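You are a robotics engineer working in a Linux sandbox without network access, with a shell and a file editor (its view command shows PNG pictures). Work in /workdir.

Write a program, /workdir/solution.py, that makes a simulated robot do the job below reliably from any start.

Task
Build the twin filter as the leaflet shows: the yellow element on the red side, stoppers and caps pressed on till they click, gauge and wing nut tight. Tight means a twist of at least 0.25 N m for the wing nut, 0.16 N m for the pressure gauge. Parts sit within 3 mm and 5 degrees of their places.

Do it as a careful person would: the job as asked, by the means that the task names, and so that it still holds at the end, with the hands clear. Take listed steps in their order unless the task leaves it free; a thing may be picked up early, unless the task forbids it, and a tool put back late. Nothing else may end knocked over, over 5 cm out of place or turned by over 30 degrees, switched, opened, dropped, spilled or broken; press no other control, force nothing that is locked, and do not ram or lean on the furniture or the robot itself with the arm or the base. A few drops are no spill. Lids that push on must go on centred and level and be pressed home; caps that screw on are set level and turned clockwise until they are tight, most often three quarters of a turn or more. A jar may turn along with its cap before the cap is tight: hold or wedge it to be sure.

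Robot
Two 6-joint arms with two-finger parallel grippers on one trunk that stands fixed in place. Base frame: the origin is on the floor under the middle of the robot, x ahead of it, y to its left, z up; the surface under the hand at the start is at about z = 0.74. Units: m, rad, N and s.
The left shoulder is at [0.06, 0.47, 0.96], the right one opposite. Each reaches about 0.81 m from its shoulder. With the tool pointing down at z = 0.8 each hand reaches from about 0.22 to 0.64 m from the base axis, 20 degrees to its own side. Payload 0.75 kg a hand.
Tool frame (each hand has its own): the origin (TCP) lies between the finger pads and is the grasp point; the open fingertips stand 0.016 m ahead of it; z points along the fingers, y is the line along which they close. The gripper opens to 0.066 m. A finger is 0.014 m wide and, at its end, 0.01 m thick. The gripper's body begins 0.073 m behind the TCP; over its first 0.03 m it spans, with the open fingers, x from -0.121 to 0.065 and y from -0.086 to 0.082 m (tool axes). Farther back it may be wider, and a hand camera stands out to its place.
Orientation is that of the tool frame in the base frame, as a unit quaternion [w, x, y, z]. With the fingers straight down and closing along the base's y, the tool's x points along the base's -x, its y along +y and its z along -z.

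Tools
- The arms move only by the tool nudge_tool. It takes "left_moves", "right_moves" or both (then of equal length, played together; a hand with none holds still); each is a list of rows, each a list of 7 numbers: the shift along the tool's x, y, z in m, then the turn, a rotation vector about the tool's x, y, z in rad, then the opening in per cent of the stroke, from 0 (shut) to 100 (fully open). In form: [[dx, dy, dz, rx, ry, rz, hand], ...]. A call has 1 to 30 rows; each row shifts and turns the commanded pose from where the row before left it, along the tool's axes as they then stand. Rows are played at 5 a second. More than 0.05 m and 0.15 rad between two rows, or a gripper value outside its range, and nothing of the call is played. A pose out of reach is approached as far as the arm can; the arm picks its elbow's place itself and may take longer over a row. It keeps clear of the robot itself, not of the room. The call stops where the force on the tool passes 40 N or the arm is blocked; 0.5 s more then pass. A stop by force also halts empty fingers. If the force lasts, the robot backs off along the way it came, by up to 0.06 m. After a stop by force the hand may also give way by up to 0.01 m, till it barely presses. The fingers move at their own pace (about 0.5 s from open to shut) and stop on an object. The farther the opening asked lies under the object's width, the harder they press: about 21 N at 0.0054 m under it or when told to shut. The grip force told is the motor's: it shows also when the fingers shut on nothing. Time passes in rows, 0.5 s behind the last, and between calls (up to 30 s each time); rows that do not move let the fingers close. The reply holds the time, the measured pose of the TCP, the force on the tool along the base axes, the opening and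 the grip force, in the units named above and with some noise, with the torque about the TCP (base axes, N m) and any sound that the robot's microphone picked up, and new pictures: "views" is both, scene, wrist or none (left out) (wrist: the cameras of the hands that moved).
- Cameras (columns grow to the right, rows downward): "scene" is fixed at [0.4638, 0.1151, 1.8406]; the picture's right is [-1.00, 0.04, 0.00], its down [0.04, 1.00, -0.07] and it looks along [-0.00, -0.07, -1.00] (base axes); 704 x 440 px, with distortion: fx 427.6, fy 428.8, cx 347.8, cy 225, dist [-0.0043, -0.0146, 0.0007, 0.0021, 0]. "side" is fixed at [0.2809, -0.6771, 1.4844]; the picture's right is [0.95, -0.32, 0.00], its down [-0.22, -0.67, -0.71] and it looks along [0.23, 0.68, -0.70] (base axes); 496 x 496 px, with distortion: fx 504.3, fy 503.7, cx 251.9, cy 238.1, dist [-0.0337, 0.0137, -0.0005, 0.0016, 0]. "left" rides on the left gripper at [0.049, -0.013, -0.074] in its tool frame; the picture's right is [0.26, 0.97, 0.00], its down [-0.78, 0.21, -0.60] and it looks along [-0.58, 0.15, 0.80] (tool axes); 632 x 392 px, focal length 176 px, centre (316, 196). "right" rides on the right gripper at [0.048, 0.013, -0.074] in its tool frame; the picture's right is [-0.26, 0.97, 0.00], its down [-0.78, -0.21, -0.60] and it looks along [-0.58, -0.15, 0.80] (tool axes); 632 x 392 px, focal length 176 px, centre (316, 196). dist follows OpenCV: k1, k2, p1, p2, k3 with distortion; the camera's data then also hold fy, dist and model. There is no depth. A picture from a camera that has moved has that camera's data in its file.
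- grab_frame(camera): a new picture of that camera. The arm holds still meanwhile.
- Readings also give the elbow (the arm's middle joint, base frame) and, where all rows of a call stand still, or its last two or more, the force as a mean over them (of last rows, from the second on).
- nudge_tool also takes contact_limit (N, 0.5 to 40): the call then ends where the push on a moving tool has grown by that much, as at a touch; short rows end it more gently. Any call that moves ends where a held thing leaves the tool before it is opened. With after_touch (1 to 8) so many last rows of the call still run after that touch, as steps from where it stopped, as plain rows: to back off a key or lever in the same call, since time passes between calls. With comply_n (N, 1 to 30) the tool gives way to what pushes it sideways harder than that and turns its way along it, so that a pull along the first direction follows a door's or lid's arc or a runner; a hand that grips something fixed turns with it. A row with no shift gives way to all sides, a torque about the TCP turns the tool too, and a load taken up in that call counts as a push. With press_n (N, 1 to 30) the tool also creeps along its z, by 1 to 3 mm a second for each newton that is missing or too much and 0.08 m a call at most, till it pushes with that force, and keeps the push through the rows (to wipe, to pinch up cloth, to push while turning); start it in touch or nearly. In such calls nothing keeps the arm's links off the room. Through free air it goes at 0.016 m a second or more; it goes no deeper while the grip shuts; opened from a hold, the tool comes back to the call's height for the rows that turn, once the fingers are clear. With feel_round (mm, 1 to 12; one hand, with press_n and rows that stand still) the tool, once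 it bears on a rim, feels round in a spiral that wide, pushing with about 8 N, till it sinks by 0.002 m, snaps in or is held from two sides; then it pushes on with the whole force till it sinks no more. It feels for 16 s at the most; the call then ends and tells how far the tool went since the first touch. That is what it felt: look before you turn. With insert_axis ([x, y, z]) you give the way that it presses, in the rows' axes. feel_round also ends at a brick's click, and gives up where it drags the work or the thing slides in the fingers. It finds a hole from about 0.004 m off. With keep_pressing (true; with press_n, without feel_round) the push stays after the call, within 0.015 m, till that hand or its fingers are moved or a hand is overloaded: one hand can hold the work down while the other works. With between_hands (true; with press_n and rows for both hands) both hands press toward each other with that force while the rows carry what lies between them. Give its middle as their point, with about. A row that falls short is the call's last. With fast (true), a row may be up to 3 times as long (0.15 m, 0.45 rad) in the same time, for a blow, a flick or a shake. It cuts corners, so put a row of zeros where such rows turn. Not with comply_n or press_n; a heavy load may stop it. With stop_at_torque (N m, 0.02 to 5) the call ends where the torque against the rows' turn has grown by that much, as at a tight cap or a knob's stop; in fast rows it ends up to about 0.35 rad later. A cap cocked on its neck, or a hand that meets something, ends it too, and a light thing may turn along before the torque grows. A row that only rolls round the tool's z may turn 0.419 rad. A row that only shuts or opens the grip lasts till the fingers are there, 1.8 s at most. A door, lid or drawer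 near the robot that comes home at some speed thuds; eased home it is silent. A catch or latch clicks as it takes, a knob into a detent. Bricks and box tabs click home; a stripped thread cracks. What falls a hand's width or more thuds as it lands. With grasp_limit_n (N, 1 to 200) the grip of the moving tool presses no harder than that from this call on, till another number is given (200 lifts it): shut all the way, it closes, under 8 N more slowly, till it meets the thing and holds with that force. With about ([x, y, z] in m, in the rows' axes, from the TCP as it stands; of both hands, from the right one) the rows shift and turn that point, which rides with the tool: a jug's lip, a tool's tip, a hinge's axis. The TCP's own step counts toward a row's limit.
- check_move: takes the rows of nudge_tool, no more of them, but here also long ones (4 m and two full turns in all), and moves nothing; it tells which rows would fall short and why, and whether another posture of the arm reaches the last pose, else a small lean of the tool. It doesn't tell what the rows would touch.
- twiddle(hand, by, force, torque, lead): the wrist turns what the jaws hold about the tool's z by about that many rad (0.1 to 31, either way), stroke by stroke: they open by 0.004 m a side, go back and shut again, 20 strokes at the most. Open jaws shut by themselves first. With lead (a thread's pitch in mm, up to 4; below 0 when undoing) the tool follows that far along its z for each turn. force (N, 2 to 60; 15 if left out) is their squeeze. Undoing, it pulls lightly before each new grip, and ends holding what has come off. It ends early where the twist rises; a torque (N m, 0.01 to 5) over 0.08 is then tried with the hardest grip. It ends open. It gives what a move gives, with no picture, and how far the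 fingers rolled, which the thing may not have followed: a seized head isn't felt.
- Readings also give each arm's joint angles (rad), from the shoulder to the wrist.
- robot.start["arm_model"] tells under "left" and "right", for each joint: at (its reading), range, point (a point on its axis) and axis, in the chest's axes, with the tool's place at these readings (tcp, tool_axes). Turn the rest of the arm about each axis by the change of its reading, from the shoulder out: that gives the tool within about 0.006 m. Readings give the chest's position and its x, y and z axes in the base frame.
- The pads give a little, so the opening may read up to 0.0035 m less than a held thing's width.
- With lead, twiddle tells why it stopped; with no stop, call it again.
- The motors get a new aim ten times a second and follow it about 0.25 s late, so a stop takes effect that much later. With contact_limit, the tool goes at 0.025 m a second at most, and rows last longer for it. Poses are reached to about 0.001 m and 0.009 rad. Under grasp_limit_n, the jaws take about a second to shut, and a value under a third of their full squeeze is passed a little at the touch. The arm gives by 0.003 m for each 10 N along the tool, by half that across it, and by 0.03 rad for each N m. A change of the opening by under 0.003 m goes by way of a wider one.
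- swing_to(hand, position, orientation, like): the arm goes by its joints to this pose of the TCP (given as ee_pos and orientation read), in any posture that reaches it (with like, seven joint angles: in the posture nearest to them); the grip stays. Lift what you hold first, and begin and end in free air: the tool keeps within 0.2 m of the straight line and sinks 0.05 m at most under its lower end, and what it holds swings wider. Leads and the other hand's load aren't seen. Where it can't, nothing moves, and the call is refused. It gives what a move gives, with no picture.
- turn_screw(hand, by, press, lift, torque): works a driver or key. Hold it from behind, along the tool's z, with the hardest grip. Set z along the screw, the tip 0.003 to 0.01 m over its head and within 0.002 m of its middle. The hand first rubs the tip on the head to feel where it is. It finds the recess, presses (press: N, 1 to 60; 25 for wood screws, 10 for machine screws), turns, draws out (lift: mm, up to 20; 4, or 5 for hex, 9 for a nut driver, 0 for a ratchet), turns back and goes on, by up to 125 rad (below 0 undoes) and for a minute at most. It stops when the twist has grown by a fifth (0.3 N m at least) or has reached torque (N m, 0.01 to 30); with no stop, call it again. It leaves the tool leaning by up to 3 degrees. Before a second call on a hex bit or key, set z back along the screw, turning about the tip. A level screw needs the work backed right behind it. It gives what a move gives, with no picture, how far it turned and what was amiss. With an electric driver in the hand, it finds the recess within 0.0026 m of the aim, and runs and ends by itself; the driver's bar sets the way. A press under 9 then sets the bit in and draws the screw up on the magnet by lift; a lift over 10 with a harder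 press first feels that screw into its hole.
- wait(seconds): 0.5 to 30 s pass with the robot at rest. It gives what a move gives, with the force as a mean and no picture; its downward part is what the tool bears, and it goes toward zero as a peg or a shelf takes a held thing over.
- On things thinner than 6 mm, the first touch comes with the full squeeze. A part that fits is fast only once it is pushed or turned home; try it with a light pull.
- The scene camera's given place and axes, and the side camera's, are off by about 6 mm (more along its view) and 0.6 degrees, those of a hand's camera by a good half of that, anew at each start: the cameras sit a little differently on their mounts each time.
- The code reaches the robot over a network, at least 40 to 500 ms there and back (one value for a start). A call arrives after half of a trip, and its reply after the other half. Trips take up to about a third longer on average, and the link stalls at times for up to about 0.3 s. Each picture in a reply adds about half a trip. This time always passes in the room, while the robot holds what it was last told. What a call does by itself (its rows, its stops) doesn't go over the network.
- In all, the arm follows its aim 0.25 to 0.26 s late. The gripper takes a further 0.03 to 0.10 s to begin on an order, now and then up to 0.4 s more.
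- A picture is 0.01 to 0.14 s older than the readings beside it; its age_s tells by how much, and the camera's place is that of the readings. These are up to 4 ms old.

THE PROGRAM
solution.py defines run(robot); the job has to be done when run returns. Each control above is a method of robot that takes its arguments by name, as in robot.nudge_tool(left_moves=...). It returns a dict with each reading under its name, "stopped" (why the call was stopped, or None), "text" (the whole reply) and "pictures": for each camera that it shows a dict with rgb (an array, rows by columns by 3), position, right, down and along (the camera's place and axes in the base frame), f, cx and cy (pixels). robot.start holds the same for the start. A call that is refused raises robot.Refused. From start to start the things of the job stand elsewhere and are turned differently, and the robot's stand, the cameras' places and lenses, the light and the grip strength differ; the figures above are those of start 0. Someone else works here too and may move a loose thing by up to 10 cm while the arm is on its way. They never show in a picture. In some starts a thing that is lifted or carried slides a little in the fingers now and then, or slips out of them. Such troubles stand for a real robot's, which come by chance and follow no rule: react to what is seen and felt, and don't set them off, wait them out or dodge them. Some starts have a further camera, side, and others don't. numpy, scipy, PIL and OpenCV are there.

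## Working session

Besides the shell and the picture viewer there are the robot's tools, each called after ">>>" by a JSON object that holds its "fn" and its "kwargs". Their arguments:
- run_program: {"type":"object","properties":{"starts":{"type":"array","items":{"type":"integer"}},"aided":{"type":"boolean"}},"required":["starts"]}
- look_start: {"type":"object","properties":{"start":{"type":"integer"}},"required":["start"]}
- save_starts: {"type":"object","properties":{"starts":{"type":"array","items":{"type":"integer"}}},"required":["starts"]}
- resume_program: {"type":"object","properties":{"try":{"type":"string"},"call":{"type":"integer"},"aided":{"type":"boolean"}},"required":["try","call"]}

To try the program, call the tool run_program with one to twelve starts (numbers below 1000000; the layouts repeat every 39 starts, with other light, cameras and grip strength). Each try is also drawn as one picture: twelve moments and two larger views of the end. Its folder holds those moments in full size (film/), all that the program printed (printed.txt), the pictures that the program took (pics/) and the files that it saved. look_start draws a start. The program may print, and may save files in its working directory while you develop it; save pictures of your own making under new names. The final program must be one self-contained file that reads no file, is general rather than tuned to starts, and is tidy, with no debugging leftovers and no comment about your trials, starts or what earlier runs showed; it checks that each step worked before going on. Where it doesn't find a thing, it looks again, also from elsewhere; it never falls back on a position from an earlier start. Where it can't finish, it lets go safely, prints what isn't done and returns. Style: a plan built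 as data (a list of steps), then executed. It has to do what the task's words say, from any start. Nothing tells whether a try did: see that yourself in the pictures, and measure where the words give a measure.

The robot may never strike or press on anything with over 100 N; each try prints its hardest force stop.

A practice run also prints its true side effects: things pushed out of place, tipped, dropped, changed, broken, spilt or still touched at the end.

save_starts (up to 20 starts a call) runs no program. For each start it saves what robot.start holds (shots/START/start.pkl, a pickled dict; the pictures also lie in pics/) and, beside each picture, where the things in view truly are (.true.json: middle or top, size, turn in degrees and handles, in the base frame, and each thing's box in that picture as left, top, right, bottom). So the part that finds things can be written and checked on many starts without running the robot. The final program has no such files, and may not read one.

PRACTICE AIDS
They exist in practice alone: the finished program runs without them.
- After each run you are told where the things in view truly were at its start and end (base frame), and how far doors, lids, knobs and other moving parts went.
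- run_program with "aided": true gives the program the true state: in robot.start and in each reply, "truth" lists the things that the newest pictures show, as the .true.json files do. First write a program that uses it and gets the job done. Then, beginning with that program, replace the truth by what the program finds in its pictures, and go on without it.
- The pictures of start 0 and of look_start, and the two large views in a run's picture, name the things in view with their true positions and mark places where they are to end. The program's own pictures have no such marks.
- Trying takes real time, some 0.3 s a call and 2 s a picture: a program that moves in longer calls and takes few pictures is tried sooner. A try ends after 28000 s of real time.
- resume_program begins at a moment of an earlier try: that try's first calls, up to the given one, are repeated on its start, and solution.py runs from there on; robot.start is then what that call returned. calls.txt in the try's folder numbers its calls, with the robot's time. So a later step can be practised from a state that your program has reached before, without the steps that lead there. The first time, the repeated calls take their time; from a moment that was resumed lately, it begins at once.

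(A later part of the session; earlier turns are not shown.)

```bash
cd /workdir; cat src/j_handling.py
```

```text
from i_cell import *  #dev


# ---------------------------------------------------------------- handling one part

SNUG, SLIPPED = spread((1.2, 0.6, 1.2), (0.7, 0.8, 0.7)), spread((4, 0.6, 4), (1.2, 10, 1.2))
NOTCH, WRIST_ROLL = 2.5 * DEG, np.eye(6)[5]


def push(tool, held, force):
    """The wrench at the TCP that presses a held part down."""
    return np.r_[-UP * force, np.cross(tool[:3, :3] @ held[:3, 3], -UP * force)]


class Hand:
    """Picks parts up with one arm, puts them down and fits them, watching with the hand's camera."""

    def __init__(self, cell, arm):
        self.cell, self.arm = cell, arm
        self.say = cell.robot.say  #dev

    def reach(self, pose):
        self.cell.go(self.arm, self.arm.solve(pose))

    # ---- picking up

    def choose_grasp(self, part, wanted, stay):
        """The cheapest grasp, given what each grip and lean will cost later; with stay, one near the hand."""
        part.pose = levelled(part.kind, part.pose)
        tools = part.pose @ approach_table(part.kind)
        costs = rate_picks(self.cell.space(self.arm), part.kind, part.pose) + wanted[..., None]
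        costs += 2 * stay * np.linalg.norm(tools[..., :3, :3] - self.arm.pose[:3, :3], axis=(-1, -2))
        if not np.isfinite(costs.min()):
            raise Trouble(f"the {part.kind.name} offers no grasp")
        best = np.unravel_index(costs.argmin(), costs.shape)
        self.say('  grasp', best[0], 'lean %.0f az %d cost %.1f' % (LEANS[best[1]] / DEG, best[2], costs[best]))  #dev
        return part.kind.grips[best[0]], tools[best], inverse(grasp_table(part.kind)[best])

    def sight(self, part):
        """Fits a loose part in a new picture and checks those near it; gives how far that moved it."""
        cell, shape, before = self.cell, part.kind.shape, part.middle
        picture = cell.look(self.arm)
        views, close = cell.views([picture], shape, part.pose), part.cov + spread((1.2, 1.2, 0.3), (0.2, 0.2, 0.1))
        wide = close + spread((4, 4, 2), (5, 5, 0.1 if part.kind.round and math.sin(tilt(part.pose)) < 0.3 else 5))
        fit, jumped = track(views, shape, part.pose, close, wide)
        fit = vetted(part.kind, views, fit)
        self.say('  sight %.2f %d sur %.0f' % (fit.score, fit.count, fit.surprise), jumped, tw(offset(part.pose, fit.pose)))  #dev
        if fit.score < 0.35 or fit.surprise > 35:
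            cell.parts.remove(part)
            raise Lost(f"the {part.kind.name} is not where it was")
        part.pose, part.cov = fit.pose, fit.cov + spread(0.4, 0.15)
        part.pose = cell.grounded(part)
        rival = rival_fit(part.kind, views, fit)
        rival and self.say('  rival %.2f %d merits %.1f %.1f tilt %.0f' % (rival.score, rival.count, fit.merit(), rival.merit(), tilt(rival.pose) / DEG))  #dev
        if rival and rival.merit() > 1.15 * fit.merit() + 0.3:
            part.pose, part.cov = rival.pose, rival.cov + spread(1, 0.5)
            raise Trouble(f"the {part.kind.name} lies in another way")
        cell.check(picture, [near for near in cell.loose() if near is not part and norm(near.middle - before) < 0.2])
        return norm(part.middle - before)

    def approach(self, part, wanted):
        """Brings the open hand just over the part, till two looks agree on where that is."""
        arm = self.arm
        for look in range(5):
            grip, tool, held = self.choose_grasp(part, wanted, stay=look > 0)
            arm.jaws = gape(grip)
            over = part.top - apply(tool, PAD)[2] + 6 * MM
            stands = [shifted(tool, UP * (over + rise * MM)) for rise in ((7,) if look else (40, 28, 16))]
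            joints = arm.solve(np.array(stands))
            usable = (arm.room(joints) > 0) & (self.cell.space(arm).clearance(joints, arm.jaws) > 3 * MM)
            self.reach(stands[usable.argmax() if usable.any() else -1])
            if self.sight(part) < 3 * MM and look:
                grip, tool, held = self.choose_grasp(part, wanted, stay=True)
                arm.jaws = gape(grip)
                self.reach(shifted(tool, UP * (over + 3 * MM)))
                arm.settle(shifted(tool, UP * (over + 3 * MM)), 1.5 * MM, PAD, 3)
                return grip, tool, held, over
        raise Lost(f"the {part.kind.name} does not keep still")

    def sink_to(self, tool):
        """Goes down to a pose close by, making up for the joints' friction; the fingertips may touch down early."""
        arm = self.arm
        for sink, allowed in ((-2, -math.inf), (0, 0.8), (1.5, 0.8), (3, 2), (5, 3), (7, 4)):
            arm.glide(shifted(tool, -UP * sink * MM), free=False)
            short = (arm.pose[2, 3] - tool[2, 3]) / MM
            if short < allowed or (arm.strained and sink >= 0):
                break
        self.say('  at grasp', sink, tw(offset(tool, arm.pose)), 'STRAINED' * arm.strained)  #dev
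        if arm.strained or sink >= 3:
            arm.relax(np.zeros(6))
        if short > 4:
            raise Lost(f"the {arm.side} fingers met something")

    def take_hold(self, part, grip, tool, held):
        """Goes to the grasp from close by and shuts the jaws on the part."""
        arm = self.arm
        self.sink_to(tool)
        miss = inverse(arm.pose) @ tool
        try:
            arm.grip(0, grasp_limit_n=200)
            arm.stay(2)
            self.say('  gripped %.1f force %.1f' % (arm.opening * 1e3, arm.reply[arm.side + '_grasp_force']))  #dev
            if not grip.fits(arm.opening):
                raise Lost(f"the jaws did not close on the {part.kind.name}")
        except Trouble:
            arm.grip(max(gape(grip), arm.opening + GAPE))
            raise
        self.cell.handled.add(part.kind)
        in_plane = offset(frame(PAD), miss @ frame(PAD)) * (1, 0, 1, 0, 1, 0)
        arm.part, arm.held = part, nudged(frame(PAD), in_plane) @ frame(-PAD) @ held
        arm.grasp = arm.held

    def pick(self, part, grip, tool, held, over):
        self.take_hold(part, grip, tool, held)
        self.arm.lift(over + 15 * MM)
        self.see_held(self.cell.look(self.arm))

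    def see_held(self, picture):
        """Fits the held part in the picture, as it may have slid in the fingers."""
        arm, about_pad = self.arm, lever(self.arm.grasp[:3, 3] - PAD)
        close, wide = (turned_cov(arm.pose, about_pad @ cov @ about_pad.T) for cov in (SNUG, SLIPPED))
        fit, slid = track([picture], arm.part.kind.shape, arm.pose @ arm.grasp, close, wide)
        self.say('  held %.2f %d' % (fit.score, fit.count), slid and 'SLID', tw(offset(arm.grasp, inverse(arm.pose) @ fit.pose)), 'op %.1f' % (arm.opening * 1e3))  #dev
        if fit.score < 0.33 or not self.holds():
            raise Lost(f"the {arm.part.kind.name} does not sit in the fingers as it should")
        arm.held = inverse(arm.pose) @ fit.pose
        if slid:
            arm.grasp = arm.held

    def holds(self):
        """Whether the jaws are shut on their part, not on nothing or on a post that it has slid down."""
        arm = self.arm
        in_the_open = gap_to(self.cell.bodies(), apply(arm.pose, PAD)[None])[0] > 4 * MM
        return any(grip.fits(arm.opening) for grip in arm.part.kind.grips) or (arm.opening > 3 * MM and in_the_open)

    def topple(self, part, tool):
        """Tips a yoke that stands on its edge over with a rising push, to the side where there is more room."""
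        cell, arm = self.cell, self.arm
        cell.parts.remove(part)
        ends = [shifted(tool, way * 0.045 * tool[:3, 1]) for way in (-1, 1)]
        lying = [apply(shifted(part.pose, way * 0.02 * tool[:3, 1]), YOKE.shape.points + UP * 3 * MM) for way in (-1, 1)]
        rooms = (cell.space(arm).clearance(arm.solve(np.array(ends)), STROKE).clip(None, 5 * MM)
                 + [gap_to(cell.bodies(), points).clip(None, 5 * MM).mean() / 2 for points in lying])
        self.sink_to(tool)
        push_over = (ends[rooms.argmax()] - tool)[:3, 3]
        for share, rise in ((0.55, 0), (1, 12)):
            arm.glide(shifted(tool, share * push_over + UP * rise * MM), pitch=5 * MM, free=False)
        arm.lift(0.04)

    # ---- setting down

    def goal(self, seat, height):
        """The tool pose that holds the part at that height over the seat."""
        now = self.arm.pose @ self.arm.held
        axes = rot(turn_between(now[:3, 2], seat[:3, 2])) @ now[:3, :3]
        if self.arm.part.kind is YOKE:
            axes = max((seat[:3, :3], seat[:3, :3] @ rot_z(math.pi)), key=lambda way: way[:, 0] @ now[:3, 0])
        return frame(seat[:3, 3] + UP * height, axes) @ inverse(self.arm.held)

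    def height(self, seat):
        return (self.arm.pose @ self.arm.held)[2, 3] - seat[2, 3]

    def askew(self):
        return norm(turn_between((self.arm.pose @ self.arm.held)[:3, 2], UP)) > 8 * DEG

    def ease(self, goal, sways):
        """Glides to a pose close by; with sways the hand rolls to and fro meanwhile, so that rubber does not catch."""
        arm = self.arm
        if sways:
            rolls = np.linspace(-1, 1, 9) * 3 * DEG / max(math.sin(tilt(goal)), 0.75)
            gaps = self.cell.space(arm).clearance(arm.solve(goal) + np.outer(rolls, WRIST_ROLL), arm.opening)
            rolls, path = rolls[gaps > min(gaps[4], 2.5 * MM) - 0.5 * MM], arm.line(goal, 0.5 * MM)
            path[:-1] += np.outer(np.resize(rolls[[0, -1]], len(path) - 1), WRIST_ROLL)
            arm.follow(path, free=False)
        else:
            arm.glide(goal, free=False)
        if not self.holds():
            raise Lost(f"the {arm.part.kind.name} has slipped out")

    def lower(self, seat, start, end, sways=False):
        """Lowers the part in small steps till it is held up."""
        for aim in np.r_[np.arange(start, end + MM, -3 * MM), end]:
            self.ease(self.goal(seat, aim), sways)
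            self.log(seat, 'to %.0f' % (aim * 1e3))  #dev
            if self.height(seat) > aim + (2 if self.arm.strained else 3.5 if sways else 5.5) * MM:
                break

    def let_go(self):
        """Eases off and opens the jaws; the part stays where it was held."""
        arm = self.arm
        arm.relax(push(arm.pose, arm.held, 2))
        arm.part.pose, arm.part.cov = arm.pose @ arm.held, spread(2, 1)
        arm.part = None
        arm.grip(arm.opening + 11 * MM)

    def withdraw(self, part):
        self.arm.lift(part.top - apply(self.arm.pose, PAD)[2] + 0.02)

    def placings(self, place):
        """The tool poses that would set the held part down at this place, and their costs."""
        arm = self.arm
        return rate_placings(self.cell.space(arm), arm.part.kind, place, inverse(arm.held), arm.opening, 0.01)

    def put_down(self, place, watch=True):
        """Sets the held part on the table at this place."""
        part, (tools, costs) = self.arm.part, self.placings(place)
        if not np.isfinite(costs.min()):
            raise Trouble(f"the {part.kind.name} cannot be set down there as it is held")
        self.reach(shifted(tools[costs.argmin()], UP * 0.02))
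        if watch:
            self.see_held(self.cell.look(self.arm))
        self.arm.glide(self.goal(place, 10 * MM))
        self.lower(place, 5 * MM, -4 * MM)
        self.let_go()
        part.pose, part.cov = shifted(place, (part.pose - place)[:3, 3] * (1, 1, 0)), spread((3, 3, 0.5), (0.5, 0.5, 2))
        self.withdraw(part)

    # ---- fitting on the base

    def see_seat(self, step):
        """Looks at the held part and at what it goes on; gives the seat's pose."""
        cell, picture = self.cell, self.cell.look(self.arm)
        self.see_held(picture)
        base = cell.see_base(self.arm, picture)
        seat = base @ step.seat
        for below in cell.parts:
            if below.kind is step.onto and below.step and below.step.place[0] == step.place[0]:
                pose, shape = base @ below.on_base, below.kind.shape
                fit = locate(cell.views([picture], shape, pose), shape, pose, spread((1, 1, 0.7), (0.8, 0.8, 0.1)), tries=400)
                self.say('  onto %.2f %d' % (fit.score, fit.count), tw(offset(seat, fit.pose @ inverse(pose) @ seat)))  #dev
                if fit.score > 0.35:
                    seat = fit.pose @ inverse(pose) @ seat
        return seat

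    def bring(self, step):
        """Carries the held part to just over its seat."""
        arm, space = self.arm, self.cell.space(self.arm)
        for slack in (2 * MM, 5 * MM):
            tools, costs = rate_fittings(space, step, self.cell.base, inverse(arm.held), arm.opening, slack)
            if np.isfinite(costs.min()):
                return self.reach(shifted(tools[costs.argmin()], UP * (step.mouths[0] + 12) * MM))
        raise Trouble(f"the {step.kind.name} cannot be fitted as it is held")

    def line_up(self, step, height, aside):
        """Centres the part at that height over its seat, shifted aside; gives that shifted seat."""
        for look in range(7):
            seat = shifted(self.see_seat(step), aside)
            miss = offset(self.arm.pose @ self.arm.held, self.goal(seat, height) @ self.arm.held)
            self.log(seat, 'hover')  #dev
            sideways = norm(miss[:2]) + 0.5 * step.kind.shape.reach * abs(miss[5])
            if (look and sideways < (0.5 + 0.1 * look) * MM and abs(miss[2]) < 3 * MM) or look == 6 or self.askew():
                return seat
            self.arm.glide(self.goal(seat, height + 2 * MM * (sideways > 2 * MM)))

    def pass_mouth(self, step, mouth, later):
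        """Takes the part through a mouth, down to the later one; where it catches, lifts it and tries again.

        Gives the seat's pose, or None if the part does not pass or has turned in the fingers.
        """
        floor, sways = max(later + 6, mouth - 20) if later else step.rest, step.sways and not later
        for attempt in range(6):
            aside = rot_z(2.4 * attempt)[:, 0] * 0.5 * MM * math.sqrt(max(0, attempt - 1))
            seat = self.line_up(step, (mouth + 4) * MM, aside)
            if self.askew():
                break
            self.lower(seat, mouth * MM, (floor if later else floor - 4) * MM, sways)
            back = self.goal(seat, (mouth + 5) * MM)
            if sways:
                self.see_held(self.cell.look(self.arm))
                self.log(seat, 'seen')  #dev
            if self.height(seat) < min(floor + 4, (floor + mouth) / 2) * MM and not self.askew():
                return seat
            self.say('  STUCK')  #dev
            self.ease(back, sways)
        return None

    def insert(self, step):
        """Brings the part down to where it rests by itself; gives the seat's pose."""
        for _ in range(2):
            self.bring(step)
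            self.arm.heard.clear()
            for mouth, later in zip(step.mouths, step.mouths[1:] + (0,)):
                seat = self.pass_mouth(step, mouth, later)
                if seat is None:
                    break
            else:
                return seat
            self.say('  DRAW OUT')  #dev
            self.arm.lift((step.mouths[0] + 12) * MM - self.height(self.cell.base @ step.seat))
        raise Trouble(f"the {step.kind.name} does not go on")

    def clicked(self):
        """Whether the last sound of a catch was that of its taking hold."""
        sounds = [sound for sound in self.arm.heard if any(word in sound for word in ("snap", "click", "pop"))]
        return bool(sounds) and "pop" not in sounds[-1]

    def press(self, seat):
        """Presses harder and harder till the part clicks."""
        arm, tool = self.arm, self.goal(seat, self.height(seat))
        for force in range(6, 25, 3):
            arm.follow([arm.solve(tool)], wrench=push(tool, arm.held, force))
            self.log(seat, 'F %d' % force)  #dev
            if self.clicked():
                return
        raise Trouble(f"the {arm.part.kind.name} does not click")

    def leave_on(self, step, seat, height=0.0):
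        """Lets go of the part as one that is on the base."""
        part = self.arm.part
        yaw = heading((inverse(seat) @ self.arm.pose @ self.arm.held)[:3, 0])
        part.step, part.on_base = step, step.seat @ frame(UP * height, rot_z(yaw))
        self.let_go()
        self.cell.move_base(self.cell.base)

    def inspect(self, part):
        """Looks whether a part that was let go sits in its place; if not, it counts as loose again."""
        cell, shape, picture = self.cell, part.kind.shape, self.cell.look(self.arm)
        pose, yaw = cell.see_base(self.arm, picture) @ part.on_base, 0.1 if part.kind.round else 3
        fit, off = track(cell.views([picture], shape, pose), shape, pose, spread(1, (1, 1, yaw)), spread((3, 3, 6), (9, 9, yaw)))
        miss = inverse(pose) @ fit.pose
        self.say('  inspect %.2f %d' % (fit.score, fit.count), off, tw(offset(pose, fit.pose)))  #dev
        askew = tilt(miss) > (12 if part.kind is RING else 7) * DEG
        if fit.score < 0.3 or askew or norm(apply(miss, shape.middle) - shape.middle) > 4.5 * MM:
            part.step, part.done, part.pose, part.cov = None, False, fit.pose, fit.cov + spread(1, 1)
            raise Lost(f"the {part.kind.name} does not sit in its place")

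    # ---- screwing

    def arc(self, step, seat):
        """Joint waypoints, a notch apart, that turn the held part clockwise as far as the arm is free to."""
        arm, turnings = self.arm, frames(np.zeros(3), turns(2, -np.arange(1, 73) * NOTCH))
        path = arm.solve(seat @ turnings @ inverse(seat) @ self.goal(seat, self.height(seat)))
        gaps, rooms = self.cell.space(arm).clearance(path, arm.opening), arm.room(path)
        smooth = np.abs(np.diff(path, axis=0, prepend=path[:1])).max(1) < 0.15
        free = smooth & (gaps > min(step.berth * MM, gaps[0]) - MM) & (rooms > min(0.06, rooms[0]) - 0.01)
        return path[np.cumprod(free).astype(bool)]

    def stroke(self, step, seat, twist):
        """Turns the held part as far as it can or till it takes that twist; gives the angle and whether it did.

        The joints' friction shows in the twist that is read, the more the more the tool leans. Where
        the jaws slip off their grip, the stroke ends too.
        """
        arm, path, high = self.arm, self.arc(step, seat), self.height(seat) > 2.5 * MM
        friction, width, done, hard = 0.08 + 0.25 * math.sin(tilt(arm.pose)), arm.opening, 0, 0
        while hard < 2 and done < len(path):
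            notches = 1 if hard else 2 if done and arm.part.twist > 0.6 * twist else 12 if high else 4
            arm.follow(path[done:done + notches][::-2][::-1], wrench=push(arm.pose, arm.held, 4))
            done = min(done + notches, len(path))
            self.log(seat, 'turn %d tq %.2f' % (round(done * NOTCH / DEG), arm.twist))  #dev
            if arm.opening < width - 4 * MM:
                break
            arm.part.twist = arm.twist - friction
            hard = hard + 1 if arm.part.twist > twist else 0
        return done * NOTCH, hard == 2

    def regrasps(self, part):
        """The grasps on a part on the base that allow a stroke: (cost, grip, tool in the part's frame, run)."""
        arm, space, found = self.arm, self.cell.space(self.arm, [part], alone=True), []
        for grip, table in zip(part.kind.grips, grasp_table(part.kind)):
            tools = frames(np.zeros(3), turns(2, AZIMUTHS)) @ table[:, :1]
            costs = grip.cost + rate_stands(space, part.pose @ tools, gape(grip), (2 * MM,), part.step.berth)
            runs = stroke_runs(arm, part.pose @ tools, costs)
            costs = np.where(runs > 0, costs - 1.9 * runs + 0.7 * np.abs(tools[..., 2, 2] - arm.pose[2, 2]), np.inf)
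            costs[:, (np.abs(np.sin(AZIMUTHS)) > 0.1) & (not part.kind.round)] = np.inf
            best = np.unravel_index(costs.argmin(), costs.shape)
            found.append((costs[best], grip, tools[best], runs[best]))
        return found

    def regrasp(self, part, grip, tool):
        """Takes hold of a part on the base anew; gives its seat, or None if it turns out to point another way."""
        cell, arm, shape = self.cell, self.arm, part.kind.shape
        arm.jaws = gape(grip) if part.kind.round else STROKE
        arm.stay(2)
        cell.go(arm, arm.solve(shifted(part.pose @ tool, UP * 2 * MM)), close=3 * MM)
        picture = cell.look(arm)
        base = cell.see_base(arm, picture)
        pose, doubt = base @ part.on_base, spread((0.5, 0.5, 1.5), (0.3, 0.3, 0.1 if part.kind.round else 8))
        views, yaws = cell.views([picture], shape, pose), [0] if part.kind.round else np.arange(-4, 4) * math.pi / 8
        fit = max((locate(views, shape, pose @ frame(axes=rot_z(yaw)), doubt, 2, 500) for yaw in yaws), key=Fit.merit)
        self.say('  part %.2f' % fit.score, tw(offset(pose, fit.pose)), 'h %.1f' % ((inverse(base @ part.step.seat) @ fit.pose)[2, 3] * 1e3))  #dev
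        if fit.score < 0.3:
            cell.parts.remove(part)
            raise Lost(f"the {part.kind.name} has left its place")
        change = offset(pose, fit.pose) * (0, 0, 1, 0, 0, 1)
        part.on_base = nudged(part.on_base, change)
        cell.move_base(cell.base)
        if abs(change[5]) > 15 * DEG:
            return None
        self.take_hold(part, grip, base @ part.on_base @ tool, inverse(tool))
        return base @ part.step.seat
```

```bash
cd /workdir; cat src/k_planning.py src/l_job.py; cat dev/rig3.py
```

```text
from j_handling import *  #dev


# ---------------------------------------------------------------- choosing the next move

DETOUR, DEAD_END = 5.0, 40.0


@dataclass
class Move:
    """Take a part with one arm, by the grasps wanted; then fit it or, given a place, set it down there."""
    cost: float
    arm: Arm = None
    part: Part = None
    wanted: np.ndarray = None
    place: np.ndarray = None


def cheapest(moves):
    return min([Move(np.inf), *moves], key=lambda move: move.cost)


class Planner:
    """Finds the next move towards a step: fit the part, or first shift it or what is in its way."""

    def __init__(self, cell):
        self.cell = cell

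    def picks(self, arm, kind, pose, skip=()):
        """What each grip and lean costs on a part that rests at this pose; one that another lies on has none."""
        space = self.cell.space(arm, skip, [(kind.shape, pose)], alone=True)
        others = [(part.kind.shape, part.pose) for part in self.cell.loose() if part not in skip]
        pinned = gap_to(others, apply(pose, kind.shape.points) + UP * 6 * MM).min() < -3 * MM
        return rate_picks(space, kind, levelled(kind, pose)).min(-1) + (np.inf if pinned else 0.0)

    def fittings(self, arm, step, skip):
        """What each grip and lean costs when the part is fitted."""
        space = self.cell.space(arm, skip, alone=True)
        return np.array([rate_fittings(space, step, self.cell.base, tools[:, 0], grip.width * MM)[1].min(-1)
                         for grip, tools in zip(step.kind.grips, grasp_table(step.kind))])

    def free_places(self, part, slant, arms, shunned=None, skip=()):
        """Poses at which the part could rest on the table, each with a cost for lack of room.

        Roomy ones that are near to all these arms tend to come first.
        """
        cell, shape, bodies = self.cell, part.kind.shape, self.cell.bodies([part, *skip])
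        inland = cell.inland()
        room = np.minimum(inland, gap_to(bodies, SPOTS + UP * 4 * MM))
        far = np.max([np.linalg.norm(SPOTS - arm.linkage.shoulder, axis=2) for arm in arms], 0)
        ranks = (far - 0.6).clip(0) / 0.04 + 3 * np.exp(-room / 0.05) + cell.rng.uniform(0, 1.5, room.shape)
        usable = (room > 0.02) & (np.abs(SPOTS[..., :2] - (0.42, 0)) < (0.22, 0.56)).all(2)
        if shunned is not None:
            usable &= np.linalg.norm(SPOTS[..., :2] - shunned[:2], axis=2) > 0.17
        spots = SPOTS[usable][np.argsort(ranks[usable])]
        while len(spots):
            spot, spots = spots[0], spots[np.linalg.norm(spots - spots[0], axis=1) > 0.012]
            place = shifted(resting(part.kind, slant * DEG, cell.rng.uniform(0, 2 * math.pi)), spot)
            points = apply(place, shape.points[::5])
            gap = min(gap_to(bodies, points).min(), value_at(inland, points).min() - 5 * MM)
            if gap > 7 * MM:
                yield place, 3 * math.exp(-gap / 0.04) + 4 * math.exp(-gap / 0.008)

    def relay(self, step, part, tries, shunned=None, skip=(), suits=None):
        """Setting the part down, as upright as can be, at a place that suits and from where it is easier to fit."""
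        arms, kind, skip = self.cell.arms, part.kind, [part, *skip]
        picks = [self.picks(arm, kind, part.pose, skip) for arm in arms]
        if not np.isfinite(picks).any():
            return Move(np.inf)
        fittings, best = [self.fittings(arm, step, skip) for arm in arms], Move(np.inf)
        nearer = arms[np.min(picks, (1, 2)).argmin()]
        steepest = tilt(levelled(kind, part.pose)) / DEG + 35
        for slant in [rest for rest in kind.rests if rest == 0 or 30 < rest < steepest]:
            pairs = zip(*(self.free_places(part, slant, near, shunned, skip) for near in (arms, [nearer])))
            for index, (place, crowding) in enumerate(chain.from_iterable(pairs)):
                if index == tries or (index >= 16 and best.cost < DEAD_END):
                    break
                there = [self.picks(arm, kind, place, skip) for arm in arms]
                later = crowding + min(np.add(there, fittings).min(), DEAD_END)
                move = cheapest(Move((pick + wanted).min() + later, arm, part, wanted, place)
                                for arm, pick, wanted in zip(arms, picks, there))
                if move.cost < best.cost and (suits is None or suits(place)):
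                    best = move
            if np.isfinite(best.cost):
                break
        return best

    def aside(self, part, point, others=(), is_clear=None):
        """Shifting a part away from the point, to where is_clear holds once the others are gone too."""
        def suits(place):
            home, part.pose = part.pose, place
            clear = is_clear is None or is_clear(others)
            part.pose = home
            return clear

        return self.relay(next(step for step in reversed(PLAN) if step.kind is part.kind), part, 40, point, suits=suits)

    def make_room(self, point, own, is_clear):
        """Shifting one of the fewest parts near the point, own aside, without which is_clear holds."""
        near = [part for part in self.cell.loose() if part is not own and part.kind in KINDS]
        near.sort(key=lambda part: norm(part.middle - point))
        for size in (1, 2, 3):
            for group in filter(is_clear, combinations(near[:9 - size], size)):
                for part in group:
                    move = self.aside(part, point, [other for other in group if other is not part], is_clear)
                    if np.isfinite(move.cost):
                        return move
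        return Move(np.inf)

    def next_move(self, step):
        arms, seat = self.cell.arms, (self.cell.base @ step.seat)[:3, 3]
        parts = [part for part in self.cell.loose() if part.kind.name == step.kind.name]
        parts = [part for part in parts if norm((part.middle - seat)[:2]) < 0.045] or parts
        if not parts:
            return self.uncovering(step.kind)
        if parts[0].kind is EDGEWISE_YOKE:
            picks = {arm: self.picks(arm, EDGEWISE_YOKE, parts[0].pose, parts) for arm in arms}
            best = cheapest(Move(costs.min(), arm, parts[0], np.zeros_like(costs)) for arm, costs in picks.items())
            return best if np.isfinite(best.cost) else self.freeing(parts[0])
        moves = [Move(0.0, arm, part, self.fittings(arm, step, [part])) for part in parts for arm in arms]
        if not any(np.isfinite(move.wanted).any() for move in moves):
            return self.make_room(seat, None, lambda skip: np.isfinite([self.fittings(arm, step, skip) for arm in arms]).any())
        for move in moves:
            move.cost = (self.picks(move.arm, step.kind, move.part.pose, [move.part]) + move.wanted).min()
        best = cheapest(moves)
        if best.cost > min(move.wanted.min() for move in moves) + DETOUR + 3:
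            detour = cheapest(self.relay(step, part, 20 if np.isfinite(best.cost) else 80) for part in parts)
            best = detour if detour.cost + DETOUR < best.cost else best
        for part in parts:
            if best.cost > DEAD_END:
                clearing = self.opening_relay(step, part) if self.within_reach(part) else self.freeing(part)
                best = clearing if np.isfinite(clearing.cost) else best
        return best

    def within_reach(self, part, skip=()):
        return any(np.isfinite(self.picks(arm, part.kind, part.pose, (part, *skip))).any() for arm in self.cell.arms)

    def freeing(self, part):
        """Shifting what keeps both hands from a part."""
        return self.make_room(part.middle, part, lambda skip: self.within_reach(part, skip))

    def opening_relay(self, step, part):
        """Shifting what is in the way of the relay that would be best on a clear table."""
        ideal, arms = self.relay(step, part, 40, skip=self.cell.loose()), self.cell.arms

        def is_clear(skip):
            there = {arm: self.picks(arm, part.kind, ideal.place, (part, *skip)) for arm in arms}
            return (np.isfinite(there[ideal.arm] + self.picks(ideal.arm, part.kind, part.pose, (part, *skip))).any()
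                    and any(np.isfinite(there[arm] + self.fittings(arm, step, (part, *skip))).any() for arm in arms))

        return self.make_room(ideal.place[:3, 3], part, is_clear) if ideal.cost < DEAD_END else Move(np.inf)

    def uncovering(self, kind):
        """Shifting the yoke where it lies aslant, as a part that is not in sight may be under it."""
        for part in self.cell.loose():
            if part.kind is YOKE and tilt(levelled(YOKE, part.pose)) > 3 * DEG:
                return self.aside(part, part.middle)
        raise Lost(f"no {kind.name} is in sight")
from k_planning import *  #dev


# ---------------------------------------------------------------- the job

MOST_MOVES, MOST_TURNS = 14, 9


class Job:
    """Works through the plan; after any trouble it clears the hands, looks again and plans anew."""

    def __init__(self, robot):
        self.cell = Cell(robot)
        self.hands = {arm: Hand(self.cell, arm) for arm in self.cell.arms}
        self.planner = Planner(self.cell)

    def part_of(self, step):
        return next((part for part in self.cell.parts if part.step is step), None)

    def left_to_do(self):
        return [step for step in PLAN if not (self.part_of(step) and self.part_of(step).done)]

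    def take_again(self, part, hand):
        """Takes hold of a part on the base, with this hand unless the other does better; gives hand, grip and seat."""
        biting = part.twist > 0.6 * part.step.twist
        for _ in range(3):
            options = [(cost + 3 * (each is not hand) - 10 * (biting and grip.firm and run > 40 * DEG), each, grip, tool)
                       for each in self.hands.values() for cost, grip, tool, run in each.regrasps(part)]
            cost, chosen, grip, tool = min(options, key=lambda option: option[0])
            self.cell.robot.say('  next', chosen.arm.side, grip.width, 'cost %.1f lean %.0f' % (cost, 180 - tilt(tool) / DEG))  #dev
            if not np.isfinite(cost):
                break
            if hand and hand is not chosen:
                hand.withdraw(part)
                self.cell.park(hand.arm)
            hand, seat = chosen, chosen.regrasp(part, grip, tool)
            if seat is not None:
                return hand, grip, seat
        raise Trouble(f"no hand can take hold of the {part.kind.name}")

    def screw(self, part, hand=None):
        """Turns a part that sits on its thread, stroke by stroke, till fresh grips find it tight at once."""
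        step, turned, turned_low, stops, height = part.step, 0.0, 0.0, 0, math.inf
        while stops < (2 if height < 1.5 * MM else 3):
            if turned > MOST_TURNS * 2 * math.pi:
                part.step = None if height > 2 * MM else step
                raise Lost(f"the {part.kind.name} does not get tight")
            hand, grip, seat = self.take_again(part, hand)
            height = hand.height(seat)
            reserve = (1.6 if turned_low < 3 * math.pi else 1.2) if grip.firm else (1.2 if stops else 0.8)
            angle, hard = hand.stroke(step, seat, reserve * step.twist)
            hand.leave_on(step, seat, height)
            turned, turned_low = turned + max(angle, 30 * DEG), turned_low + angle * (height < MM)
            stops = hard * (stops + 1 if angle < 70 * DEG else 1)
        part.done = height < 3.5 * MM
        hand.withdraw(part)

    def press(self, part, step, hand, seat):
        """Presses the held part till it clicks and lets go; it is done unless it is heard to come off again."""
        hand.press(seat)
        part.done = True
        hand.leave_on(step, seat)
        hand.withdraw(part)
        part.done = hand.clicked()

    def fit(self, hand, step):
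        """Puts the held part on the base in the way that the step asks for."""
        part = hand.arm.part
        seat = hand.insert(step)
        if step.way == "screw":
            part.step, part.on_base = step, shifted(step.seat, UP * step.rest * MM)
            hand.stroke(step, seat, 1.2 * step.twist)
            hand.leave_on(step, seat, step.rest * MM)
            self.screw(part, hand)
        elif step.way == "press":
            self.press(part, step, hand, seat)
        else:
            part.done = True
            hand.leave_on(step, seat)
            hand.withdraw(part)
            hand.inspect(part)

    def finish(self, part):
        """Goes on with a part that sits on its place but is not yet tight or home."""
        if part.step.way == "screw":
            return self.screw(part)
        hand, _, seat = self.take_again(part, None)
        hand.arm.heard.clear()
        self.press(part, part.step, hand, seat)

    def work_on(self, step):
        """Makes one move towards the step."""
        if self.part_of(step):
            return self.finish(self.part_of(step))
        move = self.planner.next_move(step)
        self.cell.robot.move(step, move)  #dev
        if not np.isfinite(move.cost):
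            raise Lost(f"no hand can get at the {step.kind.name}")
        hand, part = self.hands[move.arm], move.part
        grip, tool, held, over = hand.approach(part, move.wanted)
        if part.kind is EDGEWISE_YOKE:
            hand.topple(part, tool)
            raise Lost("the yoke had to be pushed over")
        if step.way == "lay" and self.cell.adopt(part, step):
            return
        hand.pick(part, grip, tool, held, over)
        if move.place is None:
            self.fit(hand, step)
        else:
            hand.put_down(move.place)

    def empty(self, hand):
        """Frees the hand of its part: on its seat, on the open table, or as one that has been lost."""
        arm, part = hand.arm, hand.arm.part
        arm.stay(2)
        if part.step:
            hand.let_go()
        elif not hand.holds():
            hand.let_go()
            step = self.left_to_do()[0]
            seat = self.cell.base @ shifted(step.seat, UP * step.rest * MM)
            if norm((part.pose - seat)[:2, 3]) < 0.015:
                part.pose = frame(seat[:3, 3], rot_z(heading(part.pose[:3, 0])))
            else:
                self.cell.parts.remove(part)
        else:
            arm.lift(0.04)
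            for slant in part.kind.rests:
                places = [entry for entry, _ in zip(self.planner.free_places(part, slant, [arm]), range(40))]
                costs = [hand.placings(place)[1].min() + crowding for place, crowding in places]
                if np.isfinite(costs).any():
                    return hand.put_down(places[np.argmin(costs)][0], watch=False)
            raise Trouble(f"there is no place for the {part.kind.name}")

    def stand_back(self):
        """Empties both hands and parks the arms, with some tries."""
        for hand in self.hands.values():
            for attempt in range(4):
                try:
                    if hand.arm.part:
                        self.empty(hand)
                    if attempt or self.cell.space(hand.arm).clearance(hand.arm.joints[None], hand.arm.opening) < 0.01:
                        hand.arm.lift(0.04)
                    self.cell.park(hand.arm)
                    break
                except Trouble as trouble:
                    print(f"Standing back: {trouble}.")
                    self.cell.robot.say('TROUBLE back', trouble)  #dev

    def run(self):
        cell, moves, lost = self.cell, dict.fromkeys(PLAN, 0), True
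        cell.survey()
        cell.robot.surveyed()  #dev
        while self.left_to_do() and moves[self.left_to_do()[0]] < MOST_MOVES:
            moves[self.left_to_do()[0]] += 1
            try:
                if lost:
                    cell.take_stock()
                else:
                    cell.glance()
                lost, step = False, self.left_to_do()[0]
                self.work_on(step)
                cell.robot.done(step)  #dev
            except Trouble as trouble:
                print(f"Trying again: {trouble}.")
                cell.robot.say('TROUBLE', trouble)  #dev
                lost = lost or isinstance(trouble, Lost)
            self.stand_back()


def run(robot):
    job = Job(robot)
    job.cell.robot.job(job)  #dev
    try:
        job.run()
    except Trouble as trouble:
        print(f"Giving up: {trouble}.")
        job.stand_back()
    for step in job.left_to_do():
        print(f"Not done: {step.name}.")
    if not job.left_to_do():
        print("The twin filter is built.")
"""development rig for the whole job: logging proxy, truth comparison, resume"""
import sys; sys.path[:0]=['/workdir/dev','/workdir/src']
import os
os.environ.setdefault('OPENBLAS_NUM_THREADS','1')
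import builtins,pickle,time,traceback
import numpy as np
builtins.tw=lambda x:np.r_[x[:3]*1e3,x[3:]*180/np.pi].round(1)
import l_job
from l_job import *
np.set_printoptions(precision=1,suppress=True,linewidth=200)
ALL=KINDS+(EDGEWISE_YOKE,)
K={k.name:k for k in KINDS}
def truth_pose(t): return frame([t['centre'][0],t['centre'][1],t['foot_top_z'][0]],rot_z(t['yaw']*DEG))
def unpack(p): return {**p,'rgb':cv2.imdecode(p['png'],1)[:,:,::-1].copy()}
def entries(run):
    import glob
    for name in sorted(glob.glob(f'/workdir/runs/{run}/log*.pkl')):
      with open(name,'rb') as f:
        while True:
            try: yield pickle.load(f)
            except (EOFError,pickle.UnpicklingError): break
def snapshot(cell):
    ix=lambda p:next((i for i,q in enumerate(cell.parts) if q is p),None)
    return dict(early=getattr(cell.earlier,'n',None),base=cell.base,parts=[(ALL.index(p.kind),p.pose,p.cov,p.step and PLAN.index(p.step),p.on_base,p.done,p.doubted) for p in cell.parts],
      **{a.side:dict(read=a.read,off=a.offsets,mount=a.mount,root=a.linkage.root,cmd=a.command,sense=a.sense,op=a.opening,jaws=a.jaws,held=a.held,grasp=a.grasp,part=a.part and ix(a.part),play=(a.play.terms.copy(),a.play.cov.astype(np.float32))) for a in cell.arms})
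def statics(cell):
    c=cell.calibration
    return dict(fix=[((LEAFLET,*BOARDS).index(s),T) for s,T in cell.fixtures],scene=cell.scene,table=cell.table,cal=(c.first,c.values,c.cov,[(cell.arms.index(v[0]),*v[1:]) for v in c.views]))
EARLY={}
def restore(cell,run,n):
    """the cell as it was when call n of that run had returned; gives that entry"""
    for e in entries(run):
        if e['n']==n: break
    cell.handled=set(KINDS) if e['n']>70 else set()
    for x in entries(run):
        if x['n']==(e['ctx'].get('early') or EARLY.get(run,-1)): cell.earlier=Picture(unpack(x['reply']['pictures']['scene']))
        if x['n']>=n: break
    x=e['ctx'];S=pickle.load(open(f'/workdir/runs/{run}/state.pkl','rb'))
    cell.fixtures=[((LEAFLET,*BOARDS)[i],T) for i,T in S['fix']];cell.base=x['base'];cell.scene=S['scene'];cell.table=S['table']
    c=cell.calibration=Calibration(cell.arms,S['cal'][0]);c.values,c.cov=S['cal'][1:3];c.views=[(cell.arms[v[0]],*v[1:]) for v in S['cal'][3]]
    cell.parts=[Part(ALL[k],P,cov,None if s is None else PLAN[s],*r) for k,P,cov,s,*r in x['parts']]
    for a in cell.arms:
        d=x[a.side];a.offsets,a.mount,a.linkage,a.command,a.sense,a.jaws,a.held,a.grasp=d['off'],d['mount'],Linkage(d['root']),d['cmd'],d['sense'],d['jaws'],d['held'],d['grasp']
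        a.part=None if d['part'] is None else cell.parts[d['part']];a.play.terms,a.play.cov=d['play'][0],d['play'][1].astype(float)
        a.read,a.opening=d['read'],d['op']
        if a.side+'_opening' in e['reply']: a.take(e['reply'])
    return e
class Quiet:
    """stands in for the robot offline"""
    def __init__(s,start): s.start=start
    def __getattr__(s,k): return print if k=='say' else (lambda *a,**k:None)
def offline(run,n):
    job=Job(Quiet(next(entries(run))['reply']));e=restore(job.cell,run,n);return job,e
def picture_of(cell,e):
    (c,p),=e['reply']['pictures'].items();pic=Picture(unpack(p))
    if c in SIDES:
        a=cell.arms[SIDES.index(c)];a.take(e['reply']);pic.pose=a.pose@a.mount;pic.screens=[(finger_shape(round(a.opening*500)),a.pose)]
    else: pic.pose=cell.scene
    return pic
class Proxy:
    def __init__(s,robot,first=0):
        s._r=robot;s.start=robot.start;s.Refused=robot.Refused;s.n=first;s.f=open('log.pkl','wb');s.t=open('log.txt','w');s.cell=None;s.label='';s.now=robot.start.get('t',0)
        s.truth=[];s.tb=None;s._truth(robot.start);s._dump('start',{},robot.start);s.cpu=time.process_time()
    def _truth(s,r):
        if r.get('truth'):
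            s.truth=r['truth'];s.tb=next((t for t in s.truth if t['name']=='filter base'),s.tb)
    def _dump(s,name,k,r):
        r=dict(r)
        if 'pictures' in r: r['pictures']={c:{**{a:b for a,b in p.items() if a!='rgb'},'png':cv2.imencode('.png',np.ascontiguousarray(p['rgb'][:,:,::-1]))[1]} for c,p in r['pictures'].items()}
        pickle.dump(dict(n=s.n,call=name,args=k,reply=r,tag=s.label,ctx=snapshot(s.cell) if s.cell else {}),s.f);s.f.flush()
        if s.f.tell()>33e6: s.f=open('log%05d.pkl'%s.n,'wb')
    troubles=0;most=14
    def say(s,*a):
        print(f'[{s.n} {s.now:.0f}s]',*a,file=s.t,flush=True)
        s.troubles+=str(a[0]).startswith('TROUBLE')
        if s.troubles==s.most: s.troubles+=1;raise RuntimeError('too many troubles')
    def job(s,job): s.cell=job.cell
    def tag(s,name): s.label=name
    def near_truth(s,part):
        """the true part of that name nearest to this one: miss in mm (cell frame), tilt"""
        if not s.truth: return ''
        shift=s.cell.base[:3,3]-truth_pose(s.tb)[:3,3];c=apply(part.pose,UP*part.kind.height*MM/2)
        d=[((np.array(t['centre'])+shift-c)*1e3,t) for t in s.truth if t['name']==part.kind.name]
        if not d: return 'true: not in view'
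        m,t=min(d,key=lambda x:norm(x[0]));return f"true-est {m.round(0)} tilt {t['tilt']:.0f}"+(' WRONG' if norm(m)>10 else '')
    def found(s,merit,part,take,least):
        if take or merit>0.6 and least<.6: s.say('  found' if take else '  skip',part.kind.name,'%.2f'%merit,(part.middle*1e3).round(),'tilt %.0f'%(tilt(part.pose)/DEG),s.near_truth(part))
    def gone(s,part,fit):
        if fit.score<.4 and fit.count>.3*len(part.kind.shape.points): s.say('  weak',part.kind.name,'%.2f %d/%d'%(fit.score,fit.count,len(part.kind.shape.points)),part.step and 'fitted',s.near_truth(part))
    def stock(s):
        s.label='';s.say('STOCK missing',[k.name for k in s.cell.missing()]);s.surveyed()
    def surveyed(s): pickle.dump(statics(s.cell),open('state.pkl','wb'))
    def move(s,step,m): s.say('MOVE',step.name,'|',m.arm and m.arm.side,m.part and m.part.kind.name,'cost %.1f'%m.cost,'' if m.place is None else ('to',(m.place[:2,3]*1e3).round()),'cpu %.0f'%(time.process_time()-s.cpu))
    def on_base(s,kind,place):
        if not s.truth: return ''
        B=truth_pose(s.tb);c=[(apply(inverse(B),t['centre'])*1e3-np.array(place)-(0,0,kind.height/2),t) for t in s.truth if t['name']==kind.name]
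        if not c: return 'not in view'
        d,t=min(c,key=lambda x:norm(x[0]));return f"true {d.round(1)} tilt {t['tilt']:.0f}"
    def done(s,step): s.say('DONE',step.name,s.on_base(step.kind,step.place),s.tb and (s.tb['centre'][:2],s.tb['yaw']))
    def __getattr__(s,name):
        fn=getattr(s._r,name)
        def call(**k):
            r=fn(**k);s.n+=1;s.now=r.get('t',s.now);s._truth(r);s._dump(name,k,r)
            ex=[l for l in r['text'].split('\n') if not l.startswith(('left_','right_','chest','t:','stops so far','truth')) and 'joints allow' not in l and name!='grab_frame']
            if ex: s.say('TEXT',[e[:200] for e in ex])
            return r
        return call
def hand_log(hand,seat,what):
    a=hand.arm;now=a.pose@a.held;r=hand.cell.robot;extra=''
    if what=='hover':
        st=[st for st in PLAN if st.kind is a.part.kind];st=min(st,key=lambda st:norm((hand.cell.base@st.seat-seat)[:3,3]));extra=r.on_base(st.kind,st.place)
    hand.say('   ',what,((inverse(seat)@now)[:3,3]*1e3).round(1),'tilt %.1f'%(norm(turn_between(now[:3,2],seat[:3,2]))/DEG),'F',np.round(a.reply[a.side+'_contact_force']),'op %.1f'%(a.opening*1e3),extra)
Hand.log=hand_log
_look_down=Cell.look_down
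def look_down(cell):
    p=_look_down(cell);p.n=cell.robot.n;return p
Cell.look_down=look_down
def serial(fn):
    import fcntl,ctypes,gc
    def call(*a,**k):
        with open('/tmp/rig3.lock%d'%(os.getpid()%2),'w') as f:
            try: return fn(*a,**k)
            finally: gc.collect();ctypes.CDLL(None).malloc_trim(0)
    return call
def main(robot,resume=None):
    Cell.sort_out=serial(Cell.sort_out)
    P=Proxy(robot,resume[1] if resume else 0)
    if resume:
        def survey(cell): restore(cell,*resume)
        Cell.survey=survey
    try: l_job.run(P)
    except BaseException:
        P.say('CRASH',traceback.format_exc());raise
    import resource;P.say('END cpu %.0f rss %.0f'%(time.process_time()-P.cpu,resource.getrusage(0).ru_maxrss/1e3))
```

```bash
cd /workdir; cat dev/ed.py; cat tmp/a9.py; cat tmp/plan.py; cat dev/build.py; cat dev/stock.py
```

```text
def sub(f,a,b,n=1):
    p='/workdir/src/'+f;s=open(p).read();assert s.count(a)>=1,(f,a);assert n!=1 or s.count(a)==1,(f,a,s.count(a));open(p,'w').write(s.replace(a,b))
"""only the search in changed patches, for a stock taking: run:k:early"""
import sys; sys.path[:0]=['/workdir/dev']
from stock import *
import rig3
for a in sys.argv[1:]:
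    run,k,*early=a.split(':')
    if early: rig3.EARLY[run]=int(early[0])
    seen=[]
    Rec.found=lambda s,merit,part,take,least: seen.append(('TAKE' if take else 'skip',part.kind.name,'%.2f'%merit,(part.middle*1e3).round().tolist(),round(tilt(part.pose)/DEG),s.near_truth(part)))
    Cell.search=lambda *a,**k:None
    job,R,pics,t=redo(run,int(k));print(a,'%.0fs'%t);last=[]
    for o in seen:
        if not any(norm(np.subtract(o[3],l[3]))<5 and abs(o[4]-l[4])<12 for l in last) and len(last)<4: print('    ',*o);last.append(o)
import sys,json; sys.path[:0]=['/workdir/dev','/workdir/src']
from data import *
from l_job import *
def layout(n):
    s=pickle.load(open(f'shots/{n}/start.pkl','rb'));T=json.load(open(f'shots/{n}/pics/000_scene.true.json'))['things']
    for c in('left','right','side'):
        try: U=json.load(open(f'shots/{n}/pics/000_{c}.true.json'))['things']
        except FileNotFoundError: continue
        T+=[u for u in U if not any(t['name']==u['name'] and t['centre']==u['centre'] for t in T)]
    cell=Cell(R0(s));cell.base=truth_pose(T[0])
    f=f'tmp/fix{n}.pkl'
    if not os.path.exists(f):
        pic=Picture(s['pictures']['scene']);seen=locate([pic],BASE,cell.base,spread(12,1),tries=3000).pose
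        pickle.dump([upright(cell.base@inverse(seen)@scan(pic,sh,a,(-120*DEG,-60*DEG),4).pose) for sh,a in((LEAFLET,(.54,.88,-.3,.3)),(BOARDS[0],(.24,.56,.08,.48)),(BOARDS[1],(.24,.56,-.48,-.08)))],open(f,'wb'))
    cell.fixtures=list(zip((LEAFLET,*BOARDS),pickle.load(open(f,'rb'))))
    for a in cell.arms: a.read=cell.parked(a)
    for t in T[1:]:
        k=K[t['name']];P=frame(np.array(t['centre'])-UP*k.height*MM/2,rot_z(t['yaw']*DEG));P[2,3]=max(P[2,3],TABLE)
        if t['tilt']>40: P=shifted(resting(k,t['tilt']*DEG,t['yaw']*DEG),(*t['centre'][:2],TABLE+(.009 if t['foot_top_z'][0]>.745 else 0)))
        cell.parts.append(as_part(k,[],Fit(P,spread(1,1),1,1)))
    cell.table=SPOTS[...,0]>pickle.load(open('tmp/edge.pkl','rb'))[n]
    return cell
def sim(n,upto=99):
    cell=layout(n);pl=Planner(cell);out=[];t0=time.process_time()
    for i,st in enumerate(PLAN[:upto]):
        if not any(p.kind.name==st.kind.name for p in cell.loose()): out.append('-');continue
        for k in range(6):
            m=pl.next_move(st)
            if not np.isfinite(m.cost): out.append(f'FAIL({st.kind.name})');break
            if m.part.kind is EDGEWISE_YOKE: out.append('topple%.0f'%m.cost);m.part.kind=YOKE;continue
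            if m.place is None:
                m.part.step,m.part.on_base=st,st.seat;cell.move_base(cell.base);out.append(m.arm.side[0]+'%.0f'%m.cost);break
            out.append('[%s%s %s %.0f]'%('' if m.part.kind is st.kind else 'BLOCK ',m.part.kind.name.split()[-1],m.arm.side[0],m.cost));m.part.pose=m.place
    print(n,'%.0fs'%(time.process_time()-t0),*out,flush=True)
    return cell,pl
if __name__=='__main__':
  for n in map(int,sys.argv[1:]): sim(n)
"""joins src/*.py into one file; python dev/build.py [target]"""
import glob,re,sys
HEAD='''"""Builds the twin filter with two arms.

PLAN lists the leaflet's steps. The program calibrates both hand cameras on the filter base, finds
the parts by fitting their edges to its pictures and works through the plan. Each part is lined up
under the hand's camera and checked by sight, sound or twist; after any trouble the hands are
cleared, the table is looked over again and the step is planned anew.
"""
'''
text='\n\n'.join(''.join(l for l in open(f) if not l.rstrip().endswith('#dev')).strip('\n')+'\n' for f in sorted(glob.glob('/workdir/src/*.py')))
text=HEAD+text
assert '#dev' not in text and 'robot.say' not in text
compile(text,'solution.py','exec')
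open(sys.argv[1] if sys.argv[1:] else '/workdir/solution.py','w').write(text)
print(len(text.splitlines()),'lines, longest',max(map(len,text.splitlines())))
"""python dev/stock.py run[:k] ... : redo the k-th stock taking offline"""
from rig3 import *
def stocks(run):
    G=[];cur=[]
    for e in entries(run):
        if e['tag'] in('overview','scene2') and e['reply'].get('pictures'):
            cur.append(e)
            if e['tag']=='scene2': G.append(cur);cur=[]
    return G
class Rec(Quiet):
    def __init__(s,start,truth,tb): s.start=start;s.truth=truth;s.tb=tb;s.out=[]
    near_truth=Proxy.near_truth
    def found(s,merit,part,take,least):
        if take: s.out.append((part.kind.name,'%.2f'%merit,(part.middle*1e3).round().tolist(),'tilt %.0f'%(tilt(part.pose)/DEG),s.near_truth(part)))
def redo(run,k=0):
    E=stocks(run)[k];truth=E[-1]['reply'].get('truth') or [];tb=next((t for t in truth if t['name']=='filter base'),None)
    R=Rec(next(entries(run))['reply'],truth,tb);job=Job(R);R.cell=job.cell;restore(job.cell,run,E[-1]['n'])
    pics=[picture_of(job.cell,e) for e in E];t=time.process_time();job.cell.sort_out(pics);return job,R,pics,time.process_time()-t
if __name__=='__main__':
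    for a in sys.argv[1:]:
        run,_,k=a.partition(':');job,R,_,t=redo(run,int(k or 0))
        print(a,'%.0fs'%t,'missing',[k.name for k in job.cell.missing()],'least %s'%min([o[1] for o in R.out]+['9']))
        for o in R.out:
            if 'WRONG' in o[-1] or 'yoke' in o[0] or k: print('   ',*o)
```

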